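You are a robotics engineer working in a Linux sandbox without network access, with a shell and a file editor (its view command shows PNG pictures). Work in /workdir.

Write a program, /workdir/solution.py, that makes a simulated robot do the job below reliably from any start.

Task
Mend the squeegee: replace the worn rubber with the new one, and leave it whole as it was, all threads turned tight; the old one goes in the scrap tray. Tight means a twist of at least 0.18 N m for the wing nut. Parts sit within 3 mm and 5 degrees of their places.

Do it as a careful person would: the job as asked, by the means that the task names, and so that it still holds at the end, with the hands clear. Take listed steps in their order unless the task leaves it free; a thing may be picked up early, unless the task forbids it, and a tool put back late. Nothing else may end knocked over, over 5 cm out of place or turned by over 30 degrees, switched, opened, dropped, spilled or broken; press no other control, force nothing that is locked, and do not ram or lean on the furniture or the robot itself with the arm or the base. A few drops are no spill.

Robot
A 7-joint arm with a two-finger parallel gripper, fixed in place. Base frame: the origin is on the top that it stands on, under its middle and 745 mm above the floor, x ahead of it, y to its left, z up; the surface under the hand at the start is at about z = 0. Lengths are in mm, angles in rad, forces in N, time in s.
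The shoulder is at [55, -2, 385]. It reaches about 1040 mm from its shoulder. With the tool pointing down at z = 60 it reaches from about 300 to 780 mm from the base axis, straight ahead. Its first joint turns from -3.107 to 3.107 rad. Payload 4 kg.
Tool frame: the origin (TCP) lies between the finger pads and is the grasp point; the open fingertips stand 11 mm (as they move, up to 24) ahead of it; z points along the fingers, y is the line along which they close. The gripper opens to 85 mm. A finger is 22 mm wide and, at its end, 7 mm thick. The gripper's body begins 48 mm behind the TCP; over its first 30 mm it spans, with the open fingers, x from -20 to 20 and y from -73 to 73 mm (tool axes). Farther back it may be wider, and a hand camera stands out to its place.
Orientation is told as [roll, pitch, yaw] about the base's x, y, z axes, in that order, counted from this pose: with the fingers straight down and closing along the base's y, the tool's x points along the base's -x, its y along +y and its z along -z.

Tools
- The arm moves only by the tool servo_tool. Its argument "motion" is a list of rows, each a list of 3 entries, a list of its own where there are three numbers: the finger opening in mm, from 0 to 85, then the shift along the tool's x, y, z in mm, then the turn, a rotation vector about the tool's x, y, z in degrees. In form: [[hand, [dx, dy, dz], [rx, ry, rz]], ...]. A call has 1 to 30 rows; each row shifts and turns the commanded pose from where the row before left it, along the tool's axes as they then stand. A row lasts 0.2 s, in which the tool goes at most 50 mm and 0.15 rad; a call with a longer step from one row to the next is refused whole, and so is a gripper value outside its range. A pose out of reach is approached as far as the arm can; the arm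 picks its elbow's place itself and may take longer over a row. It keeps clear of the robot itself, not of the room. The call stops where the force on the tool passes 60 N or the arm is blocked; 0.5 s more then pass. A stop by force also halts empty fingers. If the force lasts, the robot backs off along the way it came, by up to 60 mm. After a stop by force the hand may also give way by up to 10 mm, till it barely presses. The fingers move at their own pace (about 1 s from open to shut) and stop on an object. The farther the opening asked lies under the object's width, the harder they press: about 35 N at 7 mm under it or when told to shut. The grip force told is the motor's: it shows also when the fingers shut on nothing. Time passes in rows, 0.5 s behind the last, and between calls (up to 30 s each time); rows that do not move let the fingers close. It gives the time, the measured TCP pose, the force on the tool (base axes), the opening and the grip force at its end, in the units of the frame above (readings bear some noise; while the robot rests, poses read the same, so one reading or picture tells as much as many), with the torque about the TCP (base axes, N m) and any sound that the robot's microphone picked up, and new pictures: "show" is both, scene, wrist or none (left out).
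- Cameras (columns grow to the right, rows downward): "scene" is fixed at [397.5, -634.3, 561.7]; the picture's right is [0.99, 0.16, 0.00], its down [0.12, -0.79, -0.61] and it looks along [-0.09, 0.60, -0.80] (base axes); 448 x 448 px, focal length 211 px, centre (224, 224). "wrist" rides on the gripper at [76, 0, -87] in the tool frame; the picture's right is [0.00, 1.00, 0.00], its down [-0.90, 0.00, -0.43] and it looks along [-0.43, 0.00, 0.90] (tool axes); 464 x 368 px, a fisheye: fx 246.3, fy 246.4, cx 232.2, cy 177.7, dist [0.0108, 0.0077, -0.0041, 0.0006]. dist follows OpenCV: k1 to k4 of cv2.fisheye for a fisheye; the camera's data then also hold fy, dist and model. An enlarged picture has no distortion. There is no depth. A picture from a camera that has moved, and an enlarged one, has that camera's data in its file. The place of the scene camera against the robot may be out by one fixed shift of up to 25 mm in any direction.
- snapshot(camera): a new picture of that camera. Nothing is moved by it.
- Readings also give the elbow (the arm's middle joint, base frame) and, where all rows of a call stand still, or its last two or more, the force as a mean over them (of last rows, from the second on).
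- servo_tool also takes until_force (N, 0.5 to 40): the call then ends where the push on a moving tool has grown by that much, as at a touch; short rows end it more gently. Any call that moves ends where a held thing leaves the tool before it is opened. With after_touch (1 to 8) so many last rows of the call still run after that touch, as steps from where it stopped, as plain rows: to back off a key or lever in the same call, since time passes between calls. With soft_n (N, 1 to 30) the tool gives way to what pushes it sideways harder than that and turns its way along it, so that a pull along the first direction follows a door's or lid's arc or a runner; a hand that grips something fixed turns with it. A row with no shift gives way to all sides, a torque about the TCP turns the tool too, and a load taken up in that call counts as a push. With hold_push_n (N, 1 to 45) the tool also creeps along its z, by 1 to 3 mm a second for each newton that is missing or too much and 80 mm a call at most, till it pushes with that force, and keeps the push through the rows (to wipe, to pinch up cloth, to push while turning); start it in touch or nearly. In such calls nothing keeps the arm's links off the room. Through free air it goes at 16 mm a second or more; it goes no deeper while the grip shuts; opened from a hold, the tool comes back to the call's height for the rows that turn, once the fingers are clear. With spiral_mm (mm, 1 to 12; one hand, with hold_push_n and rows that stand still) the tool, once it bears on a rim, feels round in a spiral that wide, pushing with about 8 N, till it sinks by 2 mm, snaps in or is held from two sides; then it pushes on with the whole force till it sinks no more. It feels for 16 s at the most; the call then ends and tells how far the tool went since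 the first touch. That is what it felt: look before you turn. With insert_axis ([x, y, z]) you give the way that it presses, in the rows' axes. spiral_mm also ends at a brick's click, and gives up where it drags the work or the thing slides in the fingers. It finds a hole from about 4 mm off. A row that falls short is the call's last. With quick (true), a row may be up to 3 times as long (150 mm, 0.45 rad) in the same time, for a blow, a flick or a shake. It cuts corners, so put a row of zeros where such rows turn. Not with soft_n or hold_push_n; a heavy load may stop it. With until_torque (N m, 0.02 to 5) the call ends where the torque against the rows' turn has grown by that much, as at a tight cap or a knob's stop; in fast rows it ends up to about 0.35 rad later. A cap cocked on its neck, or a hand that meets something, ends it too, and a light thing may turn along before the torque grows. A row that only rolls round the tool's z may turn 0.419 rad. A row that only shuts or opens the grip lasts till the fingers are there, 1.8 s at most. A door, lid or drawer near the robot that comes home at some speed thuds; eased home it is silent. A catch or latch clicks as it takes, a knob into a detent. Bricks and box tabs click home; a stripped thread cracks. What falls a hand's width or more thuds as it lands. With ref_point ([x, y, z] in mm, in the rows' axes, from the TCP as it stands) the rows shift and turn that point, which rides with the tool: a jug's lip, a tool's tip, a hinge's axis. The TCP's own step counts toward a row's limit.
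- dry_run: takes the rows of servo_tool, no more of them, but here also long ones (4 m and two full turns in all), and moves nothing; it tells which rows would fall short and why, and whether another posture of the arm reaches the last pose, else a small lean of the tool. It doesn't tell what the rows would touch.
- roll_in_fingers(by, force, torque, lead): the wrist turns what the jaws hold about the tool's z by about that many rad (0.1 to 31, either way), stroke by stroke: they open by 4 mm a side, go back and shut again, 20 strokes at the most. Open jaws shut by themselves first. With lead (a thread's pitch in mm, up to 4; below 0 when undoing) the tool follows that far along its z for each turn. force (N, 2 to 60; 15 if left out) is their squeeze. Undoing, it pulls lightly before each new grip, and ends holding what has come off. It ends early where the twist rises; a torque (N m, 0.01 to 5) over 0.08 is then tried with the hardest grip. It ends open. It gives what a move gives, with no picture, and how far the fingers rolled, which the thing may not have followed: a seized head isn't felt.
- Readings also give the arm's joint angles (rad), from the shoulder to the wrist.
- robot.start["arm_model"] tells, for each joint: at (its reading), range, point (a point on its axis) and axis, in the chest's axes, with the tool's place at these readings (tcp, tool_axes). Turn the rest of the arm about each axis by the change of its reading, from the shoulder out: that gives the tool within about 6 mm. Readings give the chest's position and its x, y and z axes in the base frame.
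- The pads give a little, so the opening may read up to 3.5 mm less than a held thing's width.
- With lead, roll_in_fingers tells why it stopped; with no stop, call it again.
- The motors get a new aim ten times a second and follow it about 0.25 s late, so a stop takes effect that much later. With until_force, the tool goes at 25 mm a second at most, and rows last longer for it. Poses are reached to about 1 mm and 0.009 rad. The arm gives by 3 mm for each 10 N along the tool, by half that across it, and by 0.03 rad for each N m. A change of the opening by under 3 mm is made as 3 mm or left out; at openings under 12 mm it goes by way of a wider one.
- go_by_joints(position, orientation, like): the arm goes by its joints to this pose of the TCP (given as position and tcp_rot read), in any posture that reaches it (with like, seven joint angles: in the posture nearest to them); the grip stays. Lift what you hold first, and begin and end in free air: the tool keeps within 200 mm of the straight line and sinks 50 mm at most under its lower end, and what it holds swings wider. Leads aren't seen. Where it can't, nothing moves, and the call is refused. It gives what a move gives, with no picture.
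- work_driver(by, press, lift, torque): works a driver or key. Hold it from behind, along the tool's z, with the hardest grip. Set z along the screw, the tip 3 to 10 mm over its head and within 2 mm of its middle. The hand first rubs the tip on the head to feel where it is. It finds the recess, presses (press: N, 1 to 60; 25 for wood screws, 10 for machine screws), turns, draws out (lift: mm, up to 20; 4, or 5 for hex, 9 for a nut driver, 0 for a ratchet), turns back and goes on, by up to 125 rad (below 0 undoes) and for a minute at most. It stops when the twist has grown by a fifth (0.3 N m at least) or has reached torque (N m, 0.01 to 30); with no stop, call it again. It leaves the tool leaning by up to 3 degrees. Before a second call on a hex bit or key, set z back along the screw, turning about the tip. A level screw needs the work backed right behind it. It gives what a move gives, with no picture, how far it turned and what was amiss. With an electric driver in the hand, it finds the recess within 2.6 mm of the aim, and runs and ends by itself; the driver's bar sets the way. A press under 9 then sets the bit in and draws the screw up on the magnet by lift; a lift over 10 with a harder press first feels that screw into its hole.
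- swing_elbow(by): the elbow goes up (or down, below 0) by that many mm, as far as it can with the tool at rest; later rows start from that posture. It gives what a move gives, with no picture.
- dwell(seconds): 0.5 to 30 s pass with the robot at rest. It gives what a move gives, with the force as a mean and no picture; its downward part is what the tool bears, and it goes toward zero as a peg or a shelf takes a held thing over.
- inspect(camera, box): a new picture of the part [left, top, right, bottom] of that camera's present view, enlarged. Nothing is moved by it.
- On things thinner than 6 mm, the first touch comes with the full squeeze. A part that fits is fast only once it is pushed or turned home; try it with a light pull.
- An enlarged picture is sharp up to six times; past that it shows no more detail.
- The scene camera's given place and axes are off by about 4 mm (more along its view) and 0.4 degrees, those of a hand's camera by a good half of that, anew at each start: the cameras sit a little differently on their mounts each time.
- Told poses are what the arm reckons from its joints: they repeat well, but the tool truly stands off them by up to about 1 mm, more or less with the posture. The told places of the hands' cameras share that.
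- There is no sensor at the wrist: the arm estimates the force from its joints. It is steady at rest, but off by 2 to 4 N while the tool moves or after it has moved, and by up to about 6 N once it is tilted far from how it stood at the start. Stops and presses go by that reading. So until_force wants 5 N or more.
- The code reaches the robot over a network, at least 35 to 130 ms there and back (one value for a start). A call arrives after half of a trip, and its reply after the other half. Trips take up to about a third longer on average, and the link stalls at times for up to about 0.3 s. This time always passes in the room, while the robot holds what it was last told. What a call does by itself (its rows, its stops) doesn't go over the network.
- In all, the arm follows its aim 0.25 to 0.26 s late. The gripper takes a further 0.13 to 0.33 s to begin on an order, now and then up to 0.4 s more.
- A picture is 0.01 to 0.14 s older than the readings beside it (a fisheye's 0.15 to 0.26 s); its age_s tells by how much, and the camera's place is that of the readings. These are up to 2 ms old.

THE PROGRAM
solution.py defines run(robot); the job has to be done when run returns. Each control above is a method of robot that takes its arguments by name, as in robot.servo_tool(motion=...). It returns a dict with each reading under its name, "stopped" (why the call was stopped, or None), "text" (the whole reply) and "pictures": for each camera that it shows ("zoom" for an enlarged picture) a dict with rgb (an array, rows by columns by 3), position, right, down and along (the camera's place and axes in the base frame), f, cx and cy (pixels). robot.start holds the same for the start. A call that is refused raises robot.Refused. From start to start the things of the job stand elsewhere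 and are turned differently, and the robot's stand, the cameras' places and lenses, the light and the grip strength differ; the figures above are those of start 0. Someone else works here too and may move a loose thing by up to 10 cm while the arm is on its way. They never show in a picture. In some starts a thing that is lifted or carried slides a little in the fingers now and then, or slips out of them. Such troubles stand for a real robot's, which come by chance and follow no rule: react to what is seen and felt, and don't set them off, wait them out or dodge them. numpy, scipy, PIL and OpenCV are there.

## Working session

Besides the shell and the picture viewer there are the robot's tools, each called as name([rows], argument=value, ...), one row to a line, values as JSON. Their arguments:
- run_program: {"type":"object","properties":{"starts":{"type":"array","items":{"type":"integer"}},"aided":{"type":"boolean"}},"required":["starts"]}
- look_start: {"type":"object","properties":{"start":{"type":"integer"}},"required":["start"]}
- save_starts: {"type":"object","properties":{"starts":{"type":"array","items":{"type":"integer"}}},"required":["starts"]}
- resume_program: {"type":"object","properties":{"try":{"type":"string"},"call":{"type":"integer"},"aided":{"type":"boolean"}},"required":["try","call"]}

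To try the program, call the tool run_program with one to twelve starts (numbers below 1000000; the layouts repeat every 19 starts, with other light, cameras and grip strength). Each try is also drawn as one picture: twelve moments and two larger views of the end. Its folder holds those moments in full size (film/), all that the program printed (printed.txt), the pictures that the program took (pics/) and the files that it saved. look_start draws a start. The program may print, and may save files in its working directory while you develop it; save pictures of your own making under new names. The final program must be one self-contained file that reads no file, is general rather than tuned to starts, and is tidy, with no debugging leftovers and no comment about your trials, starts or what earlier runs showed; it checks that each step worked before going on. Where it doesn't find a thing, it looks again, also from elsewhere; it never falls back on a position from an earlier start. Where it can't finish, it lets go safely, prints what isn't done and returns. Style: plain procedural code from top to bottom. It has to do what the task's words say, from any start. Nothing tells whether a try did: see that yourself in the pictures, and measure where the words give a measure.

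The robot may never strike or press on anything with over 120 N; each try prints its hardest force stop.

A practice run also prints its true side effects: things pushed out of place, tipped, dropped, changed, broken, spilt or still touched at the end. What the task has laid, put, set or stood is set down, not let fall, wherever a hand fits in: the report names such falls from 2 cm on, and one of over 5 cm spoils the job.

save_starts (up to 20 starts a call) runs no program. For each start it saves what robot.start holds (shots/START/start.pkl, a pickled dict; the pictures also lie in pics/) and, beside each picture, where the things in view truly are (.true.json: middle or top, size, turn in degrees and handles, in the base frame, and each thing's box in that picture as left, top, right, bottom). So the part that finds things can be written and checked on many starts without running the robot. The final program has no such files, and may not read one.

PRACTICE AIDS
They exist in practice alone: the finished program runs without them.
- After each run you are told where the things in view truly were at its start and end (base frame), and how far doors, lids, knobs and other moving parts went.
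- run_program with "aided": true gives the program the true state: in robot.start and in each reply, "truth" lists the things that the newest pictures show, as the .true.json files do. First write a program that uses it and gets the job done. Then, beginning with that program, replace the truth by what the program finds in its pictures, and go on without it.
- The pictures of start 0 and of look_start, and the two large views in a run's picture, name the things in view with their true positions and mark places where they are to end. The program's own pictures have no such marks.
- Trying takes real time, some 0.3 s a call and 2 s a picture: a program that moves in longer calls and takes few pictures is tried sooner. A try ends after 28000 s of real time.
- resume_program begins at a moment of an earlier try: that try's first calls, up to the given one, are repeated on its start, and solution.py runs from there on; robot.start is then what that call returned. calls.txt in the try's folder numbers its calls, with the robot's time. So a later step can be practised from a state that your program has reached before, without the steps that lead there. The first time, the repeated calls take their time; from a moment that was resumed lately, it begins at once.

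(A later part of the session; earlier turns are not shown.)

```bash
cd /workdir && sed -n 401,784p p3.py
```

```text
    if go_to(raised(T, 40), 0):
        move(raised(T, 12), 12)
        if move(raised(T, -top / 2), 1.5, until_force=7):
            move(shift(*(30 * away)) @ here(), 3, hold_push_n=8)
            slab["pose"] = shift(*(25 * away)) @ slab["pose"]
        move(raised(here(), 35), 8)


def check_hold(slab):
    """Measures how the slab lies in the fingers now. Tells whether it could be made out."""
    if not holding():
        return False
    squeeze = shift(0, slab["middle"], 0) @ np.diag([1, slab["gripped"] / slab["width"], 1, 1]) @ shift(0, -slab["middle"], 0)
    model, guess, freedom = placed(slab, squeeze), here() @ slab["hold"], [5, 1.5, 3, 0.03, 0.08, 0.015]
    score, T = polish(model, guess, [look(apply(guess, slab["edges"][:, :3]))], freedom, 2.5)
    if score < 0.8:
        slid = [guess @ shift(0, 0, z) @ turn(0, a, 0) for z in (-4, 0, 4) for a in np.arange(-6, 7) * 0.06]
        _, guess = best_fit(model, slid, wide_view("wrist"), 100, 2.0, freedom)
        score, T = max((score, T), polish(model, guess, [look(apply(guess, slab["edges"][:, :3]))], freedom, 2.5), key=first)
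    if score > 0.6:
        slab["hold"] = np.linalg.inv(here()) @ T
    return score > 0.6


def slab_grasps(slab):
    """Grasps across the slab, each with its drawback. If the slab leans, the fingers may stand steeper than its sides."""
    slope = slab["pose"][2, 1]
    low_edge = -math.copysign(slab["width"] / 2, slope)
    slants = list(itertools.product((0, 0.12, 0.24, 0.36, 0.48), (1.6, 5.0))) if abs(slope) > 0.3 else [(0, 1.6)]
    for side, lean, along, (roll, rise) in itertools.product((0, math.pi), np.arange(-5, 6) * 0.08, np.arange(-75, 76, 15), slants):
        edge = shift(along, slab["middle"] + low_edge, rise + 11 * abs(math.sin(lean)))
        grasp = edge @ turn(-math.copysign(roll, slope), 0, 0) @ shift(0, -low_edge, 0) @ turn(0, lean, 0)
        yield 15 * abs(lean) + abs(along) / 6 + 8 * roll + rise, grasp @ upright([0, 0, tip_length(slab["width"] - 1)], side)


def slide_on_studs(slab, goal):
    """Feels the slab's holes onto the studs. Tells whether it went down."""
    height = STUD_TOP + 3 - goal[2, 3]
    for x, y, a in ((0, 0, 0), (1, 0, 0), (-1, 0, 0), (0, 1, 0), (0, -1, 0), (0, 0, 1), (0, 0, -1), (1, 1, 0), (-1, -1, 0), (1, -1, 0), (-1, 1, 0)):
        if not check_hold(slab):
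            return False
        if lower(goal @ flat([1.3 * x, 1.3 * y, 0], 0.015 * a) @ np.linalg.inv(slab["hold"]), height, 10) < height - 12:
            return holding()
        if not lift(CARRY_HEIGHT):
            return False
    return False


def hover(slab, place):
    return carry(raised(place, CARRY_HEIGHT - place[2, 3]) @ np.linalg.inv(slab["hold"]))


def set_down(slab, place):
    """Lays the held slab down level at the place below it. Tells whether it came to rest there."""
    check_hold(slab)
    return holding() and lower(place @ np.linalg.inv(slab["hold"]), 30, 7) < 8 and holding()


def transfer(slab, goals):
    """Takes the slab to one of the goals, or else to the spare place. Tells whether it was laid at a goal."""
    S, solids, width = find(slab), obstacles(slab), slab["width"]
    opening, spares = width + (7 if near(S, at(0, 0, 30), 12, 4) else 11), [bench["spare"] @ turn(0, 0, a) for a in (0, math.pi)]

    def easiest(places, grasp):
        return min(((strain(T @ grasp, width, solids), T) for T in places), key=first)

    grasps = [(cost + strain(S @ G, opening, solids) + min(easiest(goals, G)[0], 25 + easiest(spares, G)[0]), G, opening,
               (width - 5, width + 3)) for cost, G in slab_grasps(slab) if clearance(S @ G, opening, solids) > -2.5]
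    if not grasps or wedged(slab) or tilt_of(S) > 1.1:
        rake(slab)
        return False
    if not take(slab, grasps) or not lift(CARRY_HEIGHT):
        return False
    (effort, goal), (_, spare) = (easiest(places, np.linalg.inv(slab["hold"])) for places in (goals, spares))
    laid = effort < 30 and hover(slab, goal) and (slide_on_studs if near(goal, at(0, 0, 30), 12, 4) else set_down)(slab, goal)
    if laid or lift(CARRY_HEIGHT) and hover(slab, spare) and set_down(slab, spare):
        let_go(width + 6)
    give_up_load()
    return laid


# The wing nuts. The fingers take a nut by its wings, with the TCP at NUT_GRIP above its underside.

NUT_GRIP, NUT_FREE, PITCH = 36.0, 51.3, 1.0
FIRM_TWIST = 0.33  # N m: the 0.18 asked for, and room for the noise of the reading


def on_stud(N):
    x, y, z = on_bench(N)[:3, 3]
    return tilt_of(N) < 0.3 and z > NUT_SEAT - 3 and min(math.hypot(x - stud, y) for stud in STUDS) < 3.5


def take_by_wings(nut, level):
    nut["pose"] = flat([*nut["pose"][:2, 3], level], yaw_of(nut["pose"]))
    grasps = [upright([0, 0, NUT_GRIP], side) for side in (0, math.pi)]
    return take(nut, [(abs(wrist_roll(nut["pose"] @ G)), G, 16, (2.0, 5.2)) for G in grasps])


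def stroke(grip_point, way, pace=0.4, **options):
    """One stroke on a nut, undoing (way 1) or doing up (-1), after a new grip if the wrist needs one.

    The grip point follows the thread. Gives the reason of a stop, or None."""
    if way * present_roll() > 0.6:
        stop = run_rows([[42.0, STILL, STILL], *roll_rows(-way * math.pi, 0, 42)])
        stop = stop or run_rows([*rows_through([upright(grip_point, lean_and_yaw(here())[1])], 42), [42.0, STILL, STILL], [0.0, STILL, STILL]])
        if stop or not on_wings():
            return stop or "no grip"
    before = present_roll()
    angle = way * math.pi / 2 - before
    stop = run_rows(roll_rows(angle, angle * PITCH / (2 * math.pi), 0, pace), **options)
    grip_point[2] = max(grip_point[2] + (present_roll() - before) * PITCH / (2 * math.pi), NUT_SEAT + NUT_GRIP)
    return stop


def on_wings():
    return 2.0 < arm["reply"]["grip_width"] < 6.5


def felt_twist():
    return arm["reply"]["wrist_torque"][2]


def sight_stud(nut, seat):
    """With the nut in the fingers near the stud: how well the nut fits, its pose, and the same for the stud."""
    view = look(np.vstack([apply(here(), load_points()), around(seat, 8)]))
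    nut_score, N = polish(NUT, here() @ nut["hold"], [view], [1.5, 1.0, 0, 0, 0, 0], 1.0)
    beside = dict(view, hidden=view["hidden"] + placed(NUT, N)["solids"])
    return (nut_score, N, *polish(STUD, seat, [beside], [2, 2, 0, 0, 0, 0], 1.2))


def comes_off():
    """Raises the held nut a little and leads it along the bar. If the stud still holds it, it goes back."""
    engaged = here()
    move(raised(engaged, 4.5))
    if move(shift(*(14 * bench["frame"][:3, 0])) @ here(), 2, until_force=9) and holding():
        move(engaged, 2)
        return False
    return True


def unscrew(nut):
    """Takes the nut off its stud. Tells whether it is free and in the fingers."""
    if not take_by_wings(nut, nut["pose"][2, 3]):
        return False
    grip_point = nut["pose"][:3, 3] + NUT_GRIP * UP
    for enough in NUT_FREE + NUT_GRIP + PITCH * np.array([0.7, 2.2]):
        while grip_point[2] < enough and on_wings() and not stroke(grip_point, 1):
            pass
        if grip_point[2] < enough or not on_wings():
            break
        nut["hold"] = np.linalg.inv(upright([0, 0, here()[2, 3] - NUT_FREE], 0))
        if comes_off():
            return lift(CARRY_HEIGHT + 6)
    let_go(42)
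    return False


def nut_grasps(nut):
    """Poses of the hand on the wings' faces or across their tips, from any side, and last for a pinch on whatever shows.

    Each comes with its drawback, opening and widths. The farther the hand is from the nut's axis, the harder the nut is to stand up."""
    for quarter, angle, roll, aside, height in itertools.product(range(4), np.arange(32) * 0.1, (0, -0.18, 0.18), (0, -4, 4, -7, 7), (12, 14.5)):
        way_in = nut["pose"] @ flat([0, 0, height], quarter * math.pi / 2) @ turn(0, angle, 0) @ turn(roll, 0, 0)
        drawback = 6 * angle + 25 * (angle > 1.55) + 20 * abs(roll) + abs(aside) + height
        if quarter % 2:
            yield drawback + 5, way_in @ upright([aside, 0, 18], 0), 43, (28, 39)
        elif angle < 1.2 and not roll:
            yield drawback, way_in @ upright([aside, 0, 24], 0), 14, (2.0, 5.0)
    low, high = outline(nut).min(0), outline(nut).max(0)
    for side, back in itertools.product((-math.pi / 2, math.pi / 2), np.arange(0, (high[1] - low[1]) / 2 + 8.5)):
        middle = at((low[0] + high[0]) / 2, (low[1] + high[1]) / 2 - back, low[2] + tip_length(48))[:3, 3]
        yield 70 + back, upright(middle, yaw_of(bench["frame"]) + side), 48, (7, 40)


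def between_pads(nut, T, margin):
    """How wide the part of the nut is that lies between the pads, at least so far from their edges."""
    x, y, z = apply(np.linalg.inv(T) @ nut["pose"], nut["edges"][:, :3]).T
    covered = y[(np.abs(x) < 11 - margin) & (z < tip_length(35) - margin)]
    return np.ptp(covered) if len(covered) else 0.0


def pick_up_nut(nut):
    """Takes a loose nut however it lies, and draws it out from under the squeegee's lip."""
    solids, grasps, way_out = obstacles(nut), [], shift(*(UP - 25 * bench["frame"][:3, 1])) if wedged(nut) else np.eye(4)
    for drawback, T, opening, widths in nut_grasps(nut):
        lean, T = math.pi - tilt_of(T), raised(T, max(0.0, 0.7 - apply(T, hand_outline(opening))[:, 2].min()))
        margins = sum(between_pads(nut, T, margin) > widths[0] for margin in (1, 2, 3)) if lean < 0.75 else 0
        room = gaps(hand_track(T, opening), solids).min() if margins else 0.0
        if room > 0.5:
            drawback += 60 * max(0.0, lean - 0.5) + (40, 12, 0)[margins - 1] + 6 * max(0.0, 3 - room) + 3 * strain(T, opening, solids)
            grasps.append((drawback, np.linalg.inv(nut["pose"]) @ T, opening, widths))
    if not grasps or not take(nut, grasps):
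        return False
    if move(way_out @ here(), 4, until_force=15) and holding():
        let_go(nut["gripped"] + 8)
    return lift(nut["pose"][2, 3] + 20)


def stand_nut(nut, place):
    """Sets the held nut down as upright as the hand can lean; it leans any way but over the squeegee."""
    lean, solids, options = min(math.pi - tilt_of(nut["hold"]), 1.08), obstacles(nut), []
    for yaw in np.arange(-6, 6 if lean < 0.4 else 1) * math.pi / 6:
        T = flat(STILL, yaw_of(bench["frame"]) + yaw) @ turn(0, lean, 0) @ upright(STILL, 0)
        points = apply(T, load_points())
        T[:3, 3] = place[:3, 3] - [*points[:, :2].mean(0), points[:, 2].min()]
        options.append((strain(T, nut["gripped"] + 12, solids) + 3 * lean * abs(wrist_roll(T)) + abs(wrist_roll(T) - present_roll()), T))
    T = min(options, key=first)[1]
    if carry(raised(T, 34)) and lower(T, 6 + 6 * lean, 6) < 10 and holding():
        let_go(nut["gripped"] + 14)
        nut["pose"] = flat(place[:3, 3], yaw_of(nut["pose"]))
    give_up_load()


def park_nut(nut):
    """Sees to it that the nut stands free on the table, wherever it is now. Tells whether it could be found and reached."""
    for _ in range(9):
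        if not locate(nut):
            break
        x, y, z = on_bench(nut["pose"])[:3, 3]
        if tilt_of(nut["pose"]) < 0.15 and abs(z) < 3 and not (abs(x) < 165 and y > -70):
            return True
        room = 24 if tilt_of(nut["pose"]) < 0.5 else 45
        place = bare_place(*nut["parking"], room, room)
        if locate(nut) and (unscrew if on_stud(nut["pose"]) else pick_up_nut)(nut):
            stand_nut(nut, place)
    if on_stud(nut["pose"]):
        raise RuntimeError("a wing nut doesn't come off")
    return False


def set_on_stud(nut, seat):
    """Takes the standing nut and sets it on the stud's tip. Gives the point to turn it about, or None."""
    place = nut["pose"]
    if not take_by_wings(nut, 0.0):
        return None
    nut["hold"] = np.linalg.inv(upright([0, 0, here()[2, 3]], 0))
    T = facing(seat[:3, 3] + (NUT_FREE - NUT_SEAT + NUT_GRIP) * UP, math.pi / 2)
    if lift(CARRY_HEIGHT) and carry(raised(T, 9) @ shift(-18, 0, 0)):
        nut_score, N, stud_score, S = sight_stud(nut, seat)
        if nut_score > 0.55 and stud_score > 0.4 and near(N, here() @ nut["hold"], 1.8, 1):
            aim = shift(*(S[:2, 3] - N[:2, 3]), NUT_FREE - N[2, 3]) @ here()
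            move(raised(aim, 9))
            if lower(aim, 4, 6) < 3 and holding():
                return np.r_[aim[:2, 3], NUT_FREE + NUT_GRIP]
    if lift(CARRY_HEIGHT):
        stand_nut(nut, place)
    return None


def borne_twist():
    """Opens the fingers. The twist that the nut truly bore is by how much the reading falls."""
    loaded = felt_twist()
    grip(16)
    return loaded - felt_twist()


def comes_tight(nut):
    """Turns on in small steps for as long as the nut resists. Tells whether it came tight; if not, the fingers hold it again."""
    for _ in range(4):
        if felt_twist() < FIRM_TWIST and arm["reply"]["grip_width"] < nut["gripped"] + 0.8:
            run_rows(roll_rows(-0.04, 0, 0))
    for _ in range(12):
        borne = borne_twist()
        if borne > FIRM_TWIST:
            return True
        grip(0)
        if borne < FIRM_TWIST / 3 or not on_wings():
            break
        run_rows(roll_rows(-0.04, 0, 0))
    return False


def screw_down(nut, grip_point):
    """Turns the held nut down its stud. Tells whether it came tight."""
    lags = 0
    for _ in range(26):
        seating = grip_point[2] < NUT_SEAT + NUT_GRIP + 1.8
        stroke(grip_point, -1, 0.11 if seating else 0.4, until_torque=0.3)
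        if seating and on_wings() and comes_tight(nut):
            return True
        if arm["reply"]["grip_width"] > 6.5 and lags < 2:
            lags, grip_point[2] = lags + 1, grip_point[2] + 2
            grip(18)
            move(raised(here(), 2))
            grip(0)
        elif not on_wings():
            return False
    return False


# The steps of the job.

def park_slab(slab, x, y):
    for _ in range(8):
        bench["spare"] = bare_place(-90, -170, 125, 50)
        transfer(slab, [bare_place(x, y, 125, slab["width"] / 2 + 20) @ shift(0, -slab["middle"], 0)])
        S = find(slab)
        if S[2, 3] < 4 and tilt_of(S) < 0.08 and outline(slab)[:, 1].max() < -56:
            return
    raise RuntimeError(f"{slab['name']} can't be set aside")


def scrap(rubber, tray):
    for attempt in range(8):
        T = find(tray)
        laid = transfer(rubber, [T @ turn(0, 0, a) @ shift(0, -rubber["middle"], TRAY_FLOOR) for a in (0, math.pi)])
        points = apply(np.linalg.inv(find(tray)) @ find(rubber), rubber["edges"][:, :3])
        if np.all(np.abs(points) < [135, 55, 22]) and (laid or attempt > 1):
            return
    raise RuntimeError("the worn rubber doesn't get into the tray")


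def fit_slab(slab, level, below):
    bench["spare"] = bare_place(-90, -170, 125, 50)
    measure_squeegee(below)
    for _ in range(8):
        transfer(slab, [at(0, 0, level)])
        if near(find(slab), at(0, 0, level), 3.5, 0.06):
            return
        if not near(slab["pose"], at(0, 0, level), 150, 4):
            measure_squeegee(below)
    raise RuntimeError(f"{slab['name']} doesn't go onto the studs")


def fit_nut(nut, x):
    """Screws the nut tight on the stud. Gives False if the nut gets out of reach."""
    for _ in range(7):
        if not park_nut(nut):
            return False
        grip_point = set_on_stud(nut, at(x, 0, NUT_SEAT))
        if grip_point is not None:
            tight = screw_down(nut, grip_point)
            let_go(42)
            if locate(nut) and tight and on_stud(nut["pose"]) and nut["pose"][2, 3] < NUT_SEAT + 2:
                return True
    raise RuntimeError("a wing nut doesn't come tight")


STEPS = ["take off the wing nuts", "take off the clamp bar", "put the worn rubber in the tray",
         "fit the new rubber", "fit the clamp bar", "screw the wing nuts tight", "check the squeegee"]


def mend(done):
    """Does the job and counts the steps. A nut that strays under the rubber or behind the bar is fetched while these are off."""
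    find_squeegee()
    calibrate()
    old, bar = add_thing(OLD_RUBBER, at(0, 0, PLATE)), add_thing(BAR, at(0, 0, BAR_SEAT))
    nuts = [add_thing(dict(NUT, parking=(100 + 0.75 * x, -105)), at(x, 0, NUT_SEAT)) for x in STUDS]
    tray, new = discover(TRAY, RED), discover(NEW_RUBBER, GREEN)
    strays = [nut for nut in nuts if not park_nut(nut)]
    done["steps"] = 1
    park_slab(bar, 95, -175)
    done["steps"] = 2
    scrap(old, tray)
    for _ in range(3):
        done["steps"] = 3
        if not all(park_nut(nut) for nut in strays):
            break
        fit_slab(new, PLATE, assembly(None))
        done["steps"] = 4
        fit_slab(bar, BAR_SEAT, assembly(NEW_RUBBER))
        done["steps"] = 5
        if all(fit_nut(nut, x) for nut, x in zip(nuts, STUDS)):
            done["steps"] = 6
            measure_squeegee(assembly(NEW_RUBBER, bar=True, nuts=True))
            return
        done["steps"] = 3
        strays = [nut for nut in nuts if not park_nut(nut)]
        park_slab(bar, 95, -175)
        park_slab(new, -170, -170)
    raise RuntimeError("a wing nut can't be found or reached")


def run(robot):
    begin(robot)
    set_up_cameras(robot.start["pictures"])
    done = {"steps": 0}
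    try:
        mend(done)
        print("The squeegee is mended.")
    except (RuntimeError, robot.Refused) as trouble:
        print(f"Stopped, because {trouble}. Not done: {', '.join(STEPS[done['steps']:])}.")
        give_up_load()
    move(raised(here(), max(0.0, 220 - here()[2, 3])))
```

```bash
cd /workdir && cat devlog.py; cat trial.py; cat mk.sh; cat ed.py; cat t30.py
```

```text
import pickle as _pickle, os as _os, traceback as _tb, time as _time
class _Logged:
    def __init__(self, robot):
        self._r = robot; self.start = robot.start; self.Refused = robot.Refused; self.log = [('start', {}, robot.start)]
    def __getattr__(self, name):
        f = getattr(self._r, name)
        def call(**kw):
            r = f(**kw)
            self.log.append((name, kw, r))
            if name == 'servo_tool':
                odd = [l for l in r['text'].split('\n') if ('sound' in l or 'heard' in l or 'reach' in l or 'short' in l) and not l.startswith('stopped')]
                odd = [l.replace('out of reach, approached as far as the arm can', 'REACH').replace('(1 is at the shoulder)', '') for l in odd]
                if r['stopped'] or odd: note('   STOP', (r['stopped'] or '').split(';')[0].replace('stopped in ', '').replace('the force on the tool changed by as much as was asked', 'touch'), odd, _short(r))
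            return r
        return call
_LOG, _ROBOT, _FITS, _DEPTH = [], [], [], [0]
_START = int(_os.getcwd().split('start')[-1]) if 'start' in _os.getcwd() else -1
def _short(r):
    return 'p %s F %s Tz %s w %s j %s' % (r['position'], r['contact_force'], r['wrist_torque'][2], r['grip_width'], np.round(r['joint angles'], 1).tolist())
def _fmt(x):
    if isinstance(x, np.ndarray) and x.shape == (4, 4):
        T = on_bench(x) if 'frame' in bench else x
        return '<%.1f %.1f %.1f y%.1f t%.1f>' % (*T[:3, 3], math.degrees(yaw_of(T)), math.degrees(tilt_of(T)))
    if isinstance(x, dict): return x.get('name', 'model' if 'edges' in x else 'view')
    if isinstance(x, (tuple, list)): return '(' + ' '.join(_fmt(y) for y in x[:6]) + ')'
    if isinstance(x, (np.ndarray, float)): return str(np.round(x, 2).tolist())
    return str(x)[:150]
def note(*a):
    _LOG.append('%d %.0f ' % (len(_ROBOT[0].log) - 1, arm.get('reply', {}).get('clock', 0)) + ' ' * _DEPTH[0] + ' '.join(_fmt(x) for x in a))
    with open('notes.txt', 'a') as f: f.write(_LOG[-1] + '\n')
_NAMES = {'the clamp bar': 'clamp bar', 'the new rubber': 'new rubber', 'the worn rubber': 'worn rubber', 'a wing nut': 'wing nut', 'the scrap tray': 'scrap tray'}
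def _true(thing, T):
    tr = next((r['truth'] for n, _, r in _ROBOT[0].log[::-1] if r.get('truth')), None)
    c = [x for x in tr or [] if x['name'] == _NAMES[thing['name']]]
    if not c: return ''
    mid = apply(T, (thing['edges'][:, :3].max(0) * [1, 1, 1] + thing['edges'][:, :3].min(0) * [1, 1, 0]) / 2)
    n = min(c, key=lambda x: np.linalg.norm(x['centre'] - mid))
    return 'err %s yaw %.0f tilt %s' % (np.round(mid - n['centre'], 1).tolist(), (math.degrees(yaw_of(T)) - n['yaw'] + 90) % 180 - 90, n.get('tilt'))
def _wrap(name, before=False, extra=None, when=None):
    f = globals()[name]
    def g(*a, **k):
        if before: note('>', name, *a)
        _DEPTH[0] += 1
        try: out = f(*a, **k)
        finally: _DEPTH[0] -= 1
        if when is None or when(a, out): note(name, *([] if before else a[:1]), '=', out, *([extra(a, out)] if extra else []))
        return out
    globals()[name] = g
_make_view = make_view
def make_view(picture, camera):
    v = _make_view(picture, camera); v['call'] = len(_ROBOT[0].log) - 1; return v
_polish = polish
def polish(part, T, views, freedom, reach):
    out = _polish(part, T, views, freedom, reach)
    _FITS.append(dict(part=part.get('name') or {k: part[k] for k in ('edges', 'faces', 'solids')}, guess=T, q=out[0], T=out[1], calls=[v['call'] for v in views], error=eyes['wrist']['error'], frame=bench.get('frame')))
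    return out
_st = lambda a, o: _short(arm['reply'])
_wrap('best_fit', when=lambda a, o: 'name' not in a[0])
_wrap('study', extra=lambda a, o: _true(a[0], o[1]))
_wrap('calibrate', extra=lambda a, o: (untwist(eyes['wrist']['error']) * [1, 1, 1, 57, 57, 57], bench['frame'][:2, 3], math.degrees(yaw_of(bench['frame']))))
_wrap('measure_squeegee', extra=lambda a, o: (_FITS[-1]['q'], bench['frame'][:2, 3], math.degrees(yaw_of(bench['frame']))))
_wrap('go_to', when=lambda a, o: not o, extra=_st)
_wrap('untangle', when=lambda a, o: o, extra=_st)
_wrap('comes_tight', extra=_st); _wrap('borne_twist')
_wrap('check_hold', extra=lambda a, o: (_FITS[-1]['q'], untwist(np.linalg.inv(_FITS[-1]['guess']) @ _FITS[-1]['T']) * [1, 1, 1, 57, 57, 57], _true(a[0], here() @ a[0]['hold'])))
_wrap('take', extra=lambda a, o: (np.linalg.inv(a[0]['hold'])[:3, 3], 'lean', math.pi - tilt_of(a[0]['hold']), 'roll', present_roll(), _short(arm['reply'])) if 'hold' in a[0] else '')
_wrap('in_reach', when=lambda a, o: not o)
_wrap('comes_off', extra=_st)
_way_to = way_to
def way_to(T, hand):
    if arm['reply']['clock'] > _LIMIT[0]: _LIMIT[0] = 1e9; raise RuntimeError('dev limit')
    out = _way_to(T, hand); top = max(P[2, 3] for P in out) - max(here()[2, 3], T[2, 3])
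    if top > 40 or (arm['load'] and top > 1): note('   lifted way', top, len(out), T)
    j = arm['reply']['joint angles']
    return out
_LIMIT = [4000]
_wrap('sight_stud', extra=lambda a, o: ('in hand', untwist(np.linalg.inv(here() @ a[0]['hold']) @ o[1])[:2], _true(a[0], o[1])))
_wrap('stroke', extra=_st)
for _n in ('lower', 'screw_down'): _wrap(_n, extra=_st)
for _n in ('bare_place', 'slide_on_studs', 'set_down', 'set_on_stud', 'unscrew', 'pick_up_nut'): _wrap(_n)
for _n in ('transfer', 'park_nut', 'fit_nut', 'stand_nut', 'discover', 'rake'): _wrap(_n, before=True)
_holding = holding
def holding():
    had = arm['load']; out = _holding()
    if had and not out: note('LOST', had, had['pose'])
    return out
_search = search
def search(thing):
    note('SEARCH', thing, thing['pose'])
    for T in _search(thing):
        note('candidate', T); yield T
if _os.path.exists('/workdir/trial.py'): exec(open('/workdir/trial.py').read())
_run = run
def run(robot):
    lr = _Logged(robot); _ROBOT[:] = [lr]
    try:
        _run(lr)
    except Exception:
        _LOG.append(_tb.format_exc()); open('notes.txt', 'a').write(_LOG[-1]); raise
    finally:
        for n, kw, r in lr.log:
            for p in r.get('pictures', {}).values(): p['rgb'] = cv2.imencode('.png', p['rgb'])[1] if p['rgb'].ndim == 3 else p['rgb']
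        with open('log.pkl', 'wb') as f: _pickle.dump(lr.log, f)
        with open('fits.pkl', 'wb') as f: _pickle.dump(_FITS, f)
import random as _random
_rng = _random.Random(_START)
_lift0, _carry0, _rr = lift, carry, run_rows
_drop = {'on': False, 'done': {}}
_LIMIT[0] = 4500
_P = {'a wing nut': 0.3, 'the clamp bar': 0.4, 'the new rubber': 0.4, 'the worn rubber': 0.4}
def _arm_drop():
    t = arm['load']
    _drop['on'] = bool(t) and _drop['done'].get(id(t), 0) < 2 - (t['name'][4] in 'nw') and _rng.random() < _P[t['name']]
def run_rows(rows, **o):
    if _drop['on'] and arm['load'] and len(rows) > 1:
        _drop['on'] = False; t = arm['load']; _drop['done'][id(t)] = _drop['done'].get(id(t), 0) + 1
        k = _rng.randrange(len(rows) // 2 if _drop['lift'] else 1, len(rows) + 1)
        w = float(t['gripped'] + 8)
        _rr(rows[:k] + [[w, r[1], r[2]] for r in rows[k:k + 2]] + [[w, STILL, STILL]])
        note('FORCED DROP', t, here() @ t['hold'])
        _rr([[0.0, STILL, STILL]])
        return 'dropped'
    return _rr(rows, **o)
def lift(h):
    _arm_drop(); _drop['lift'] = True
    try: return _lift0(h)
    finally: _drop['on'] = False
def carry(T):
    _arm_drop(); _drop['lift'] = False
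    try: return _carry0(T)
    finally: _drop['on'] = False
cat p1.py p2.py p3.py devlog.py > solution.py && python3 -m py_compile solution.py
def sub(s,a,b):
    assert s.count(a)==1,(s.count(a),a); return s.replace(a,b)
def between(s,a,b,new):
    assert s.count(a)==1,(s.count(a),a)
    i=s.index(a); j=s.index(b,i); return s[:i]+new+s[j:]
exec(open('/workdir/dev.py').read())
import glob,re
# every attempt on a lying nut: geometry against the truth, and the outcome
for f in sorted(glob.glob('runs/01[%s]_start*/notes.txt'%sys.argv[1])):
    run=f.split('/')[1]; lines=[l for l in open(f) if ' take a wing nut' in l]
    L=None
    for l in lines:
        m=re.search(r'= (\w+) \(\[(.*?)\] lean (\S+)',l)
        if not m or float(m[3])<1.0 or run=='017_start579': continue
        k=int(l.split()[0])
        if L is None: L=load(run); Fs=fits(run)
        ks=[j for j in range(k,k-7,-1) if L[j][0]=='servo_tool' and len(L[j][1]['motion'])==1 and L[j][1]['motion'][0][0]==0]
        if not ks: continue
        j=ks[0]; op=L[j-1][1]['motion'][-1][0]
        if op not in(43,48): continue
        fs=[x for x in Fs if x['part']=='a wing nut' and max(x['calls'])<j]; c=max(max(x['calls']) for x in fs); ft=max([x for x in fs if max(x['calls'])==c],key=lambda x:x['q'])
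        arm['reply']=L[j-1][2]; T=here(); N=ft['T']
        tr=[x for i in range(c-3,j) for x in L[i][2].get('truth') or [] if x['name']=='wing nut']
        mid=apply(N,[0,0,9.25]); e=min((mid-x['centre'] for x in tr),key=np.linalg.norm) if tr else np.zeros(3)*np.nan
        P=apply(np.linalg.inv(T)@N,[[16.8,0,11.9],[16.2,0,16.5],[-16.8,0,11.9],[-16.2,0,16.5]])
        low=apply(T,hand_outline(op))[:,2].min()
        print(run[2]+run[9:],j,m[1][0],'op',int(op),'w %.1f'%L[j][2]['grip_width'],'tilt %.0f'%math.degrees(tilt_of(N)),'lean %.2f'%(math.pi-tilt_of(T)),'yt %.2f'%T[2,1],'low %.1f'%low,'x',P[:,0].round(0),'y %.1f'%P[:,1].mean(),'dep',(23-P[:,2]).round(0),'Nz %.1f'%N[2,3],'ez %.1f'%e[2],'dz %.1f'%(L[j][2]['position'][2]-T[2,3]))
```

```bash
cd /workdir && cp p1.py old/p1_v17.py; cp p2.py old/p2_v17.py; cp p3.py old/p3_v17.py; python3 t30.py 7; echo; python3 t30.py 34; cat t18.py; cat t29.py; cat dev.py
```

```text
7571 588 F op 43 w 0.0 tilt 114 lean 0.40 yt -0.01 low 0.2 x [1. 5. 1. 5.] y -0.1 dep [2. 2. 2. 2.] Nz 10.6 ez 1.8 dz 4.5
7571 616 F op 43 w 0.0 tilt 114 lean 0.46 yt -0.02 low 0.5 x [2. 6. 2. 6.] y -0.3 dep [1. 1. 1. 1.] Nz 9.8 ez 1.1 dz 0.8
7571 644 F op 43 w 0.0 tilt 98 lean 0.41 yt 0.05 low 0.2 x [1. 5. 1. 5.] y 0.1 dep [-0.  1.  7.  8.] Nz 9.3 ez 2.0 dz 0.3
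7571 672 F op 43 w 0.0 tilt 98 lean 0.43 yt -0.13 low 1.0 x [2. 7. 2. 7.] y 1.2 dep [1. 2. 2. 3.] Nz 9.9 ez 2.6 dz 2.5
7571 700 F op 43 w 0.0 tilt 98 lean 0.26 yt -0.14 low 0.9 x [1. 5. 1. 5.] y 0.1 dep [1. 2. 2. 3.] Nz 9.6 ez 2.3 dz 5.2
7571 728 F op 43 w 0.0 tilt 99 lean 0.35 yt -0.16 low 0.5 x [2. 6. 2. 6.] y 0.7 dep [-0.  0. -0.  1.] Nz 8.2 ez 0.8 dz 3.0
7571 750 F op 43 w 0.0 tilt 97 lean 0.26 yt -0.15 low 1.4 x [0. 5. 0. 5.] y 0.6 dep [-0.  0. -1. -1.] Nz 7.5 ez 0.4 dz 3.7
7571 772 T op 43 w 34.4 tilt 118 lean 0.55 yt 0.01 low 2.1 x [ 7. 12.  7. 12.] y -0.2 dep [4. 4. 3. 3.] Nz 12.1 ez 2.8 dz -0.3
7573 769 T op 48 w 18.9 tilt 99 lean 0.00 yt 0.00 low 2.0 x [ 16.  14. -15. -16.] y 3.7 dep [4. 3. 9. 8.] Nz 8.7 ez 1.3 dz 1.2
7573 820 F op 43 w 12.8 tilt 99 lean 0.42 yt -0.01 low 0.2 x [1. 5. 1. 5.] y 0.7 dep [ 3.  4. -2. -1.] Nz 5.8 ez -1.6 dz 2.8
7573 848 F op 43 w 11.5 tilt 96 lean 0.48 yt -0.02 low 0.8 x [3. 7. 3. 7.] y 1.4 dep [ 3.  5. -3. -1.] Nz 5.8 ez -1.2 dz 3.5
7573 876 F op 43 w 9.9 tilt 98 lean 0.50 yt 0.00 low 1.4 x [2. 6. 2. 6.] y 0.1 dep [ 3.  5. -3. -1.] Nz 6.9 ez -0.4 dz 1.6
7573 910 F op 43 w 9.9 tilt 99 lean 0.52 yt -0.01 low 1.3 x [1. 6. 2. 6.] y -0.4 dep [ 4.  5. -2. -0.] Nz 7.8 ez 0.4 dz 3.8
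7573 938 F op 43 w 12.0 tilt 100 lean 0.44 yt 0.00 low 0.4 x [-1.  4.  0.  5.] y 0.3 dep [6. 8. 0. 1.] Nz 9.2 ez 1.6 dz 6.2
7573 966 T op 43 w 34.4 tilt 115 lean 0.30 yt -0.01 low 0.9 x [-0.  4. -0.  4.] y 1.0 dep [3. 3. 4. 3.] Nz 11.5 ez 2.7 dz 0.4
7577 454 T op 43 w 34.3 tilt 118 lean 0.15 yt 0.01 low 1.1 x [1. 5. 1. 4.] y -0.1 dep [7. 4. 6. 3.] Nz 13.7 ez 4.3 dz 0.0
7577 497 T op 43 w 34.3 tilt 112 lean 0.05 yt -0.00 low 1.0 x [-1.  3. -2.  3.] y -1.1 dep [ 2.  1.  1. -0.] Nz 6.7 ez -1.7 dz 1.4
7577 546 F op 43 w 14.1 tilt 98 lean 0.21 yt 0.05 low 0.5 x [ 6. 11.  6. 11.] y 0.3 dep [8. 8. 3. 3.] Nz 8.7 ez 1.5 dz 5.7
7577 574 T op 43 w 34.3 tilt 116 lean 0.04 yt 0.03 low 1.7 x [-2.  2. -1.  4.] y -0.3 dep [ 1. -1.  5.  3.] Nz 9.8 ez 0.7 dz -0.1
7577 617 F op 43 w 0.0 tilt 100 lean 0.16 yt 0.14 low 2.1 x [-4.  1. -4.  1.] y -0.2 dep [-0. -1.  0. -1.] Nz 7.4 ez -0.2 dz 8.0
7577 645 T op 43 w 34.3 tilt 99 lean 0.16 yt 0.16 low 0.9 x [-2.  3. -2.  3.] y -0.5 dep [1. 0. 1. 0.] Nz 7.2 ez -0.3 dz 0.4
7581 169 T op 48 w 18.7 tilt 99 lean 0.00 yt 0.00 low 1.3 x [ 15.  12. -13. -15.] y 2.4 dep [ 4.  4. 10.  9.] Nz 8.5 ez 1.1 dz 2.2
7581 218 F op 43 w 10.1 tilt 118 lean 0.26 yt 0.12 low 0.9 x [-0.  4.  1.  5.] y -0.6 dep [-0. -1.  3.  2.] Nz 12.3 ez 3.0 dz 0.2
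7581 246 F op 43 w 12.5 tilt 99 lean 0.43 yt -0.01 low 0.6 x [0. 5. 1. 5.] y 0.5 dep [ 4.  6. -1. -0.] Nz 7.4 ez 0.0 dz 1.8
7581 274 F op 43 w 0.0 tilt 97 lean 0.48 yt -0.03 low 1.1 x [3. 8. 3. 7.] y 2.0 dep [ 3.  4. -3. -1.] Nz 5.9 ez -1.3 dz 3.3
7581 302 F op 43 w 12.0 tilt 99 lean 0.43 yt 0.03 low 0.8 x [1. 6. 2. 6.] y -0.5 dep [-0.  1.  5.  6.] Nz 8.7 ez 1.3 dz 4.7
7581 330 F op 43 w 0.0 tilt 98 lean 0.22 yt 0.05 low 0.5 x [0. 5. 0. 5.] y -0.9 dep [-0.  0.  6.  6.] Nz 7.4 ez 0.1 dz 2.0
7581 358 F op 43 w 10.1 tilt 97 lean 0.49 yt -0.02 low 0.8 x [2. 6. 2. 6.] y 1.9 dep [ 3.  4. -3. -1.] Nz 5.6 ez -1.5 dz 3.1
7581 386 F op 43 w 12.5 tilt 98 lean 0.51 yt -0.01 low 0.5 x [2. 6. 2. 6.] y -0.3 dep [ 4.  6. -2.  0.] Nz 7.1 ez -0.3 dz 2.1
7581 577 T op 43 w 34.3 tilt 99 lean 0.23 yt 0.00 low 1.9 x [ 7. 12.  7. 12.] y 0.4 dep [8. 8. 2. 2.] Nz 8.4 ez 1.0 dz 0.2
7581 723 F op 43 w 12.7 tilt 99 lean 0.41 yt -0.01 low 0.4 x [-1.  4. -1.  3.] y -0.6 dep [7. 8. 0. 1.] Nz 9.6 ez nan dz 2.7
7581 754 F op 43 w 14.4 tilt 99 lean 0.22 yt -0.02 low 1.8 x [-1.  3. -1.  3.] y 1.4 dep [ 6.  6. -0. -0.] Nz 8.4 ez nan dz 2.4
7581 782 F op 43 w 11.5 tilt 96 lean 0.46 yt -0.04 low 0.9 x [2. 6. 2. 6.] y 0.5 dep [ 4.  6. -2.  0.] Nz 7.6 ez nan dz 3.5
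7581 810 F op 43 w 0.0 tilt 99 lean 0.33 yt -0.13 low 0.4 x [1. 6. 2. 6.] y 1.4 dep [1. 2. 1. 2.] Nz 8.6 ez nan dz 5.1
7581 838 T op 43 w 34.3 tilt 99 lean 0.41 yt -0.00 low 1.8 x [ 5. 10.  5. 10.] y 0.0 dep [7. 8. 3. 4.] Nz 9.0 ez nan dz 0.2

3114 188 T op 43 w 34.6 tilt 115 lean 0.19 yt 0.01 low 1.3 x [-1.  4. -1.  4.] y -0.4 dep [2. 1. 2. 1.] Nz 10.0 ez 1.1 dz 0.7
3114 238 T op 43 w 34.6 tilt 114 lean 0.11 yt -0.03 low 0.5 x [ 0.  5. -0.  4.] y 1.0 dep [3. 2. 4. 2.] Nz 9.4 ez 0.7 dz 0.3
3114 287 T op 43 w 34.6 tilt 115 lean 0.11 yt -0.01 low 0.8 x [-0.  4. -1.  4.] y 0.7 dep [4. 3. 4. 3.] Nz 10.4 ez 1.5 dz 0.1
3114 748 T op 43 w 34.6 tilt 94 lean 0.17 yt -0.17 low 0.5 x [-1.  4. -1.  4.] y 0.7 dep [3. 3. 3. 2.] Nz 8.1 ez 1.4 dz 0.2
3114 913 T op 43 w 34.6 tilt 115 lean 0.41 yt 0.01 low 31.4 x [-0.  5.  0.  5.] y -0.2 dep [3. 2. 3. 3.] Nz 42.7 ez 0.8 dz 1.0
3114 1047 T op 43 w 34.6 tilt 115 lean 0.20 yt -0.01 low 1.8 x [ 0.  4. -0.  4.] y 0.3 dep [3. 2. 3. 2.] Nz 10.9 ez 2.0 dz 0.0
3115 1133 T op 43 w 34.3 tilt 115 lean 0.10 yt 0.02 low 1.6 x [ 0.  4. -0.  4.] y 0.1 dep [2. 1. 2. 1.] Nz 9.4 ez 0.6 dz 0.1
3116 439 T op 43 w 34.4 tilt 115 lean 0.20 yt -0.00 low 0.6 x [-0.  4. -0.  4.] y 0.6 dep [2. 1. 3. 2.] Nz 9.3 ez 0.4 dz 0.5
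3117 216 T op 43 w 34.4 tilt 115 lean 0.09 yt 0.01 low 1.4 x [-0.  4. -0.  4.] y 0.3 dep [3. 2. 3. 2.] Nz 9.9 ez 1.0 dz 0.0
3123 694 T op 43 w 34.4 tilt 115 lean 0.10 yt 0.02 low -0.1 x [ 0.  4. -0.  4.] y -0.8 dep [4. 3. 4. 2.] Nz 9.5 ez 0.6 dz 0.9
3123 737 T op 43 w 34.4 tilt 115 lean 0.11 yt -0.00 low 1.1 x [0. 4. 0. 5.] y -0.5 dep [4. 3. 4. 2.] Nz 10.4 ez 1.5 dz 0.6
3132 1000 T op 43 w 34.4 tilt 115 lean 0.10 yt 0.03 low 0.2 x [-1.  4. -0.  4.] y -0.2 dep [4. 2. 3. 2.] Nz 9.2 ez 0.4 dz 1.1
3132 1043 T op 43 w 34.4 tilt 97 lean 0.17 yt 0.17 low -0.1 x [-0.  4. -0.  4.] y -1.3 dep [1. 1. 1. 0.] Nz 5.9 ez -1.2 dz 0.3
3132 1178 T op 43 w 34.4 tilt 115 lean 0.10 yt 0.01 low 0.6 x [1. 5. 1. 5.] y -0.1 dep [4. 2. 4. 2.] Nz 9.5 ez 0.6 dz 0.4
3132 1227 T op 43 w 34.4 tilt 115 lean 0.10 yt -0.01 low 0.6 x [0. 5. 1. 5.] y 0.9 dep [5. 3. 5. 3.] Nz 10.4 ez 1.4 dz 0.9
3132 1264 T op 43 w 34.4 tilt 97 lean 0.18 yt 0.17 low -0.2 x [1. 5. 1. 5.] y -1.5 dep [ 1.  0.  0. -0.] Nz 5.4 ez -1.6 dz 0.2
3220 164 T op 43 w 34.4 tilt 115 lean 0.09 yt 0.01 low 1.7 x [1. 5. 1. 5.] y 0.0 dep [2. 1. 3. 1.] Nz 9.4 ez 0.5 dz 0.0
3220 207 T op 43 w 34.4 tilt 115 lean 0.11 yt -0.03 low 0.6 x [-0.  4. -0.  4.] y 0.5 dep [3. 2. 3. 2.] Nz 9.7 ez 0.8 dz 0.5
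3220 253 T op 43 w 34.4 tilt 100 lean 0.15 yt -0.04 low 0.8 x [-0.  5.  0.  5.] y 0.2 dep [4. 3. 4. 4.] Nz 8.0 ez 0.4 dz 0.3
4114 1002 T op 48 w 20.2 tilt 113 lean 0.00 yt 0.00 low 1.2 x [-18. -18.  15.  14.] y -4.6 dep [6. 4. 3. 1.] Nz 8.2 ez -0.3 dz 1.2
4114 1039 T op 43 w 34.6 tilt 115 lean 0.50 yt -0.02 low 0.9 x [ 7. 12.  7. 12.] y 0.3 dep [3. 3. 3. 4.] Nz 10.0 ez 1.2 dz -0.1
4116 164 F op 43 w 0.0 tilt 114 lean 0.50 yt 0.09 low 1.3 x [ 8. 13.  7. 12.] y 0.0 dep [-3. -3. -0.  0.] Nz 7.8 ez -1.0 dz 3.3
4116 192 T op 43 w 34.4 tilt 96 lean 0.20 yt 0.08 low -0.3 x [ 8. 12.  7. 12.] y -0.6 dep [-2. -1.  5.  6.] Nz 4.7 ez -2.3 dz 0.7
4116 246 T op 43 w 34.4 tilt 97 lean 0.40 yt -0.00 low 0.3 x [ 8. 12.  8. 13.] y 2.0 dep [6. 7. 0. 1.] Nz 4.4 ez -2.7 dz 0.9
4117 217 T op 43 w 34.4 tilt 97 lean 0.20 yt 0.04 low 0.5 x [4. 9. 4. 8.] y 0.5 dep [1. 2. 8. 8.] Nz 7.9 ez 0.7 dz 0.6
4117 785 T op 43 w 34.4 tilt 102 lean 0.24 yt -0.03 low 0.6 x [ 7. 12.  8. 12.] y 0.1 dep [9. 9. 1. 1.] Nz 8.4 ez 0.5 dz 0.8
4117 840 T op 48 w 11.6 tilt 104 lean 0.00 yt -0.00 low 1.8 x [-27. -30.  -4.  -7.] y -0.5 dep [4. 3. 8. 7.] Nz 8.9 ez 0.7 dz 1.4
4122 235 T op 48 w 18.8 tilt 115 lean 0.00 yt -0.00 low 0.8 x [-12.  -8.  11.  13.] y 0.3 dep [7. 5. 6. 5.] Nz 10.7 ez 1.8 dz 2.1
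4122 284 T op 43 w 34.5 tilt 100 lean 0.23 yt 0.00 low 1.7 x [ 7. 12.  8. 12.] y 0.3 dep [3. 3. 8. 8.] Nz 8.7 ez 1.2 dz 0.1
4122 349 T op 43 w 34.5 tilt 96 lean 0.39 yt -0.00 low 1.1 x [ 8. 12.  8. 12.] y -0.8 dep [0. 2. 6. 7.] Nz 5.6 ez -1.4 dz 0.4
4122 809 T op 43 w 34.5 tilt 115 lean 0.49 yt 0.00 low 0.2 x [3. 8. 4. 9.] y -0.8 dep [3. 4. 3. 3.] Nz 10.4 ez 1.6 dz 1.2
4122 1005 F op 43 w 0.0 tilt 114 lean 0.50 yt -0.02 low 0.6 x [-0.  4. -0.  5.] y -1.3 dep [-1. -0. -1. -1.] Nz 9.5 ez 0.7 dz 1.9
4122 1033 T op 48 w 13.5 tilt 115 lean 0.00 yt 0.00 low 0.1 x [-24. -22.   8.   9.] y -3.4 dep [7. 5. 6. 4.] Nz 9.9 ez 1.1 dz 2.9
4122 1082 T op 43 w 34.5 tilt 116 lean 0.51 yt -0.05 low 0.4 x [ 8. 12.  8. 12.] y -0.7 dep [ 2.  2. -0. -0.] Nz 8.3 ez -0.7 dz 1.3
4123 1057 F op 43 w 0.0 tilt 99 lean 0.46 yt 0.18 low 1.4 x [ 5. 10.  5. 10.] y -1.0 dep [-1.  1. -1.  1.] Nz 9.1 ez 1.6 dz 2.1
4123 1079 F op 43 w 0.0 tilt 99 lean 0.38 yt 0.18 low 0.6 x [4. 9. 5. 9.] y -0.7 dep [1. 1. 0. 1.] Nz 9.2 ez 1.7 dz 3.5
4123 1101 F op 43 w 0.0 tilt 99 lean 0.29 yt 0.18 low 0.9 x [ 8. 12.  8. 13.] y 0.3 dep [1. 2. 1. 1.] Nz 8.7 ez 1.2 dz 5.2
4123 1124 F op 43 w 0.0 tilt 99 lean 0.29 yt 0.18 low 4.2 x [ 7. 12.  7. 12.] y -0.7 dep [-2. -2. -2. -2.] Nz 8.8 ez 1.4 dz 2.4
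4123 1168 T op 43 w 13.2 tilt 99 lean 0.29 yt 0.18 low 1.6 x [ 7. 11.  7. 11.] y 0.2 dep [1. 1. 0. 1.] Nz 9.2 ez 1.7 dz 1.0
4132 169 T op 48 w 12.0 tilt 117 lean 0.00 yt -0.00 low 1.0 x [-25. -22.   6.   7.] y -2.7 dep [5. 3. 9. 7.] Nz 11.9 ez 2.8 dz 2.1
4132 212 T op 43 w 34.4 tilt 94 lean 0.20 yt -0.03 low 0.4 x [ 8. 13.  8. 13.] y -1.2 dep [ 6.  6. -2. -1.] Nz 3.7 ez -2.9 dz 0.7
4132 315 T op 43 w 11.5 tilt 115 lean 0.31 yt -0.01 low 0.8 x [6. 9. 5. 9.] y -0.0 dep [ 1. -2.  1. -2.] Nz 11.0 ez 2.2 dz 6.1
4132 409 T op 43 w 34.4 tilt 99 lean 0.24 yt -0.00 low 1.2 x [ 7. 12.  7. 12.] y -0.6 dep [9. 9. 3. 3.] Nz 8.6 ez 1.1 dz 0.4
4210 309 T op 48 w 5.6 tilt 115 lean 0.00 yt 0.00 low 45.0 x [ 16.  15. -17. -17.] y 5.9 dep [7. 5. 9. 7.] Nz 56.3 ez 2.4 dz 3.1
exec(open('/workdir/dev.py').read())
import glob
got={}
def take(thing,grasps):
    c,G,op,w=min(grasps,key=first); T=thing['pose']@G
    print('   n',len(grasps),'cost %.0f op %d lean %.2f hold %.2f clear %.1f'%(c,op,math.pi-tilt_of(T),math.pi-tilt_of(G),clearance(T,op,obstacles(thing))),'w',[round(between_pads(thing,T,m)) for m in (1,2,3,4)],'ytilt %.2f'%T[2,1],end=''); return False
for d in sorted(glob.glob('runs/01[34]_start1*')):
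    run=d[5:]
    setup(run); Fs=fits(run)
    N=[f for f in Fs if f['part']=='a wing nut' and f['q']>0.6 and len(f['calls'])==2]
    bench.update(frame=N[0]['frame'],things=[]); add_thing(OLD_RUBBER,at(0,0,24)); add_thing(BAR,at(0,0,33)); nut=add_thing(NUT,np.eye(4))
    seen=[]
    for f in N:
        T=f['T']; B=on_bench(T)
        if any(near(T,s,10,0.3) for s in seen) or on_stud(T) or tilt_of(T)<0.2 and (B[1,3]<-52 or B[2,3]>30): continue
        seen.append(T); nut['pose']=T
        print(run[2]+run[-3:],'q %.2f'%f['q'],B[:3,3].round(),'yaw %.0f tilt %.0f'%(math.degrees(yaw_of(B)),math.degrees(tilt_of(T))),'W' if wedged(nut) else '',end='')
        t0=time.time(); pick_up_nut(nut); print()
print(time.time()-t0)
exec(open('/workdir/dev.py').read())
import glob,re
from multiprocessing import Pool
PTS=np.array([[s*x,0,z] for s in(-1,1) for x,z in((9,7),(12,10),(13.5,14),(4.5,5))],float)
def one(d):
    run=d[5:]; setup(run); Fs=fits(run); last={}; out=[]
    for f in Fs:
        if f['part']=='a wing nut' and len(f['calls'])==2:
            k=tuple(f['calls'])
            if k not in last or f['q']>last[k]['q']: last[k]=f
    for k,f in last.items():
        if f['q']<0.42: continue
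        eyes['wrist']['error']=f['error']; V=[view_at(run,c) for c in k]
        tr=[x for v in V for x in (v['truth'] or []) if x['name']=='wing nut']
        mid=apply(f['T'],[0,0,9.25]); err=min([np.linalg.norm(mid-x['centre']) for x in tr],default=99)
        rgb=np.vstack([sample(v,apply(f['T'],PTS)[None])[0] for v in V])
        g=colour_classes(rgb)[GREY].mean()
        each=[agreement(NUT,f['T'],[v]) for v in V]
        B=np.linalg.inv(f['frame'])@f['T']
        out.append((run,k[1],f['q'],err,g,min(each),*B[:3,3],math.degrees(tilt_of(B))))
    return out
ds=[d for d in sorted(glob.glob('runs/01[2347]_start*')) if os.path.exists(d+'/fits.pkl')]
with Pool(8) as p: R=[r for o in p.map(one,ds) for r in o]
pickle.dump(R,open('tmp/nutfits.pkl','wb'))
A=np.array([r[2:] for r in R]); t=A[:,1]<4
print('true',t.sum(),'q',np.percentile(A[t,0],[0,0.5,1,2,5,50]),'grey',np.percentile(A[t,2],[0,0.5,1,2,5,50]),'each',np.percentile(A[t,3],[0,0.5,1,2,5,50]))
print('false',(~t).sum())
for r in sorted([r for r in R if r[3]>=4],key=lambda r:-r[2])[:30]: print(r[0],r[1],np.round(r[2:],2))
print('weak true')
for r in sorted([r for r in R if r[3]<4],key=lambda r:r[2])[:14]: print(r[0],r[1],np.round(r[2:],2))
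import sys,os,pickle,time
exec(open('/workdir/p1.py').read()+open('/workdir/p2.py').read()+open('/workdir/p3.py').read())
from pk import picks,label
from mont import mont
np.set_printoptions(precision=2,suppress=True,linewidth=200)
_c={}
def load(d):
    if d not in _c:
        _c.clear(); _c[d]=pickle.load(open(f'/workdir/runs/{d}/log.pkl','rb'))
    return _c[d]
def dec(p): return dict(p,rgb=cv2.imdecode(p['rgb'],1)) if p['rgb'].ndim<3 else p
def setup(run):
    s=load(run)[0][2] if isinstance(run,str) else run
    class R: start=s
    begin(R); set_up_cameras({k:dec(p) for k,p in s['pictures'].items()})
def view_at(run,k):
    L=load(run); arm['reply']=[L[j][2] for j in range(k+1) if 'position' in L[j][2]][-1]
    p=dec(list(L[k][2]['pictures'].values())[-1]); v=make_view(p,L[k][1].get('camera','wrist'))
    v.update(tag=f'{run} {k}',raw=p['rgb'],tool=here(),truth=L[k][2].get('truth'),reply=arm['reply']); return v
def views(run,tags):
    out=[]
    for t,p,cur,tr in picks(run,tags):
        arm['reply']=cur; v=make_view(p,'wrist'); v.update(tag=t,raw=p['rgb'],tool=here(),truth=tr,reply=cur); out.append(v)
    return out
def fits(run): return pickle.load(open(f'/workdir/runs/{run}/fits.pkl','rb'))
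PARTS={p['name']:p for p in (BAR,NEW_RUBBER,OLD_RUBBER,NUT,TRAY)}
def trueF(run):
    b=[x for x in load(run)[0][2]['truth'] if x['name']=='clamp bar'][0]
    return flat([*b['centre'][:2],0],math.radians(b['yaw']))
def overlay(v,items,scale=2,crop=None,text=''):
    a=cv2.resize(v['raw'][...,::-1],None,fx=scale,fy=scale,interpolation=cv2.INTER_CUBIC).copy()
    for part,T in items:
        e,_=visible(part,T,v); p=e[:,:3]
        if not len(p): continue
        o,w=edge_offsets(v,e,0.35)
        for q,ww in zip((project(v,p)+0.5)*scale-0.5,w):
            cv2.circle(a,tuple(np.round(q*16).astype(int)),20,(0,int(255*ww),int(255*(1-ww))),-1,cv2.LINE_AA,4)
    if crop: a=a[crop[1]*scale:crop[3]*scale,crop[0]*scale:crop[2]*scale].copy()
    cv2.putText(a,v['tag'].replace('_start','/')+' '+text,(4,14),0,0.45,(0,255,255),1)
    return a
def six(T): return np.r_[T[:3,3],np.degrees(rotvec(T[:3,:3]))]
def calibrated(run):
    setup(run); eyes['wrist']['error'],F=pickle.load(open('/workdir/tmp/mounts.pkl','rb'))[run]; return F
def tru(v,name,near=None):
    c=[x for x in v['truth'] if x['name']==name]
    if not c: return None
    return min(c,key=lambda x:np.linalg.norm(np.array(x['centre'])-near)) if near is not None else c[0]
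R6=['006_start%d'%i for i in (0,1,3,8,9,11,13,14)]; R7=['007_start%d'%i for i in (0,1,6,9,13,14)]
```

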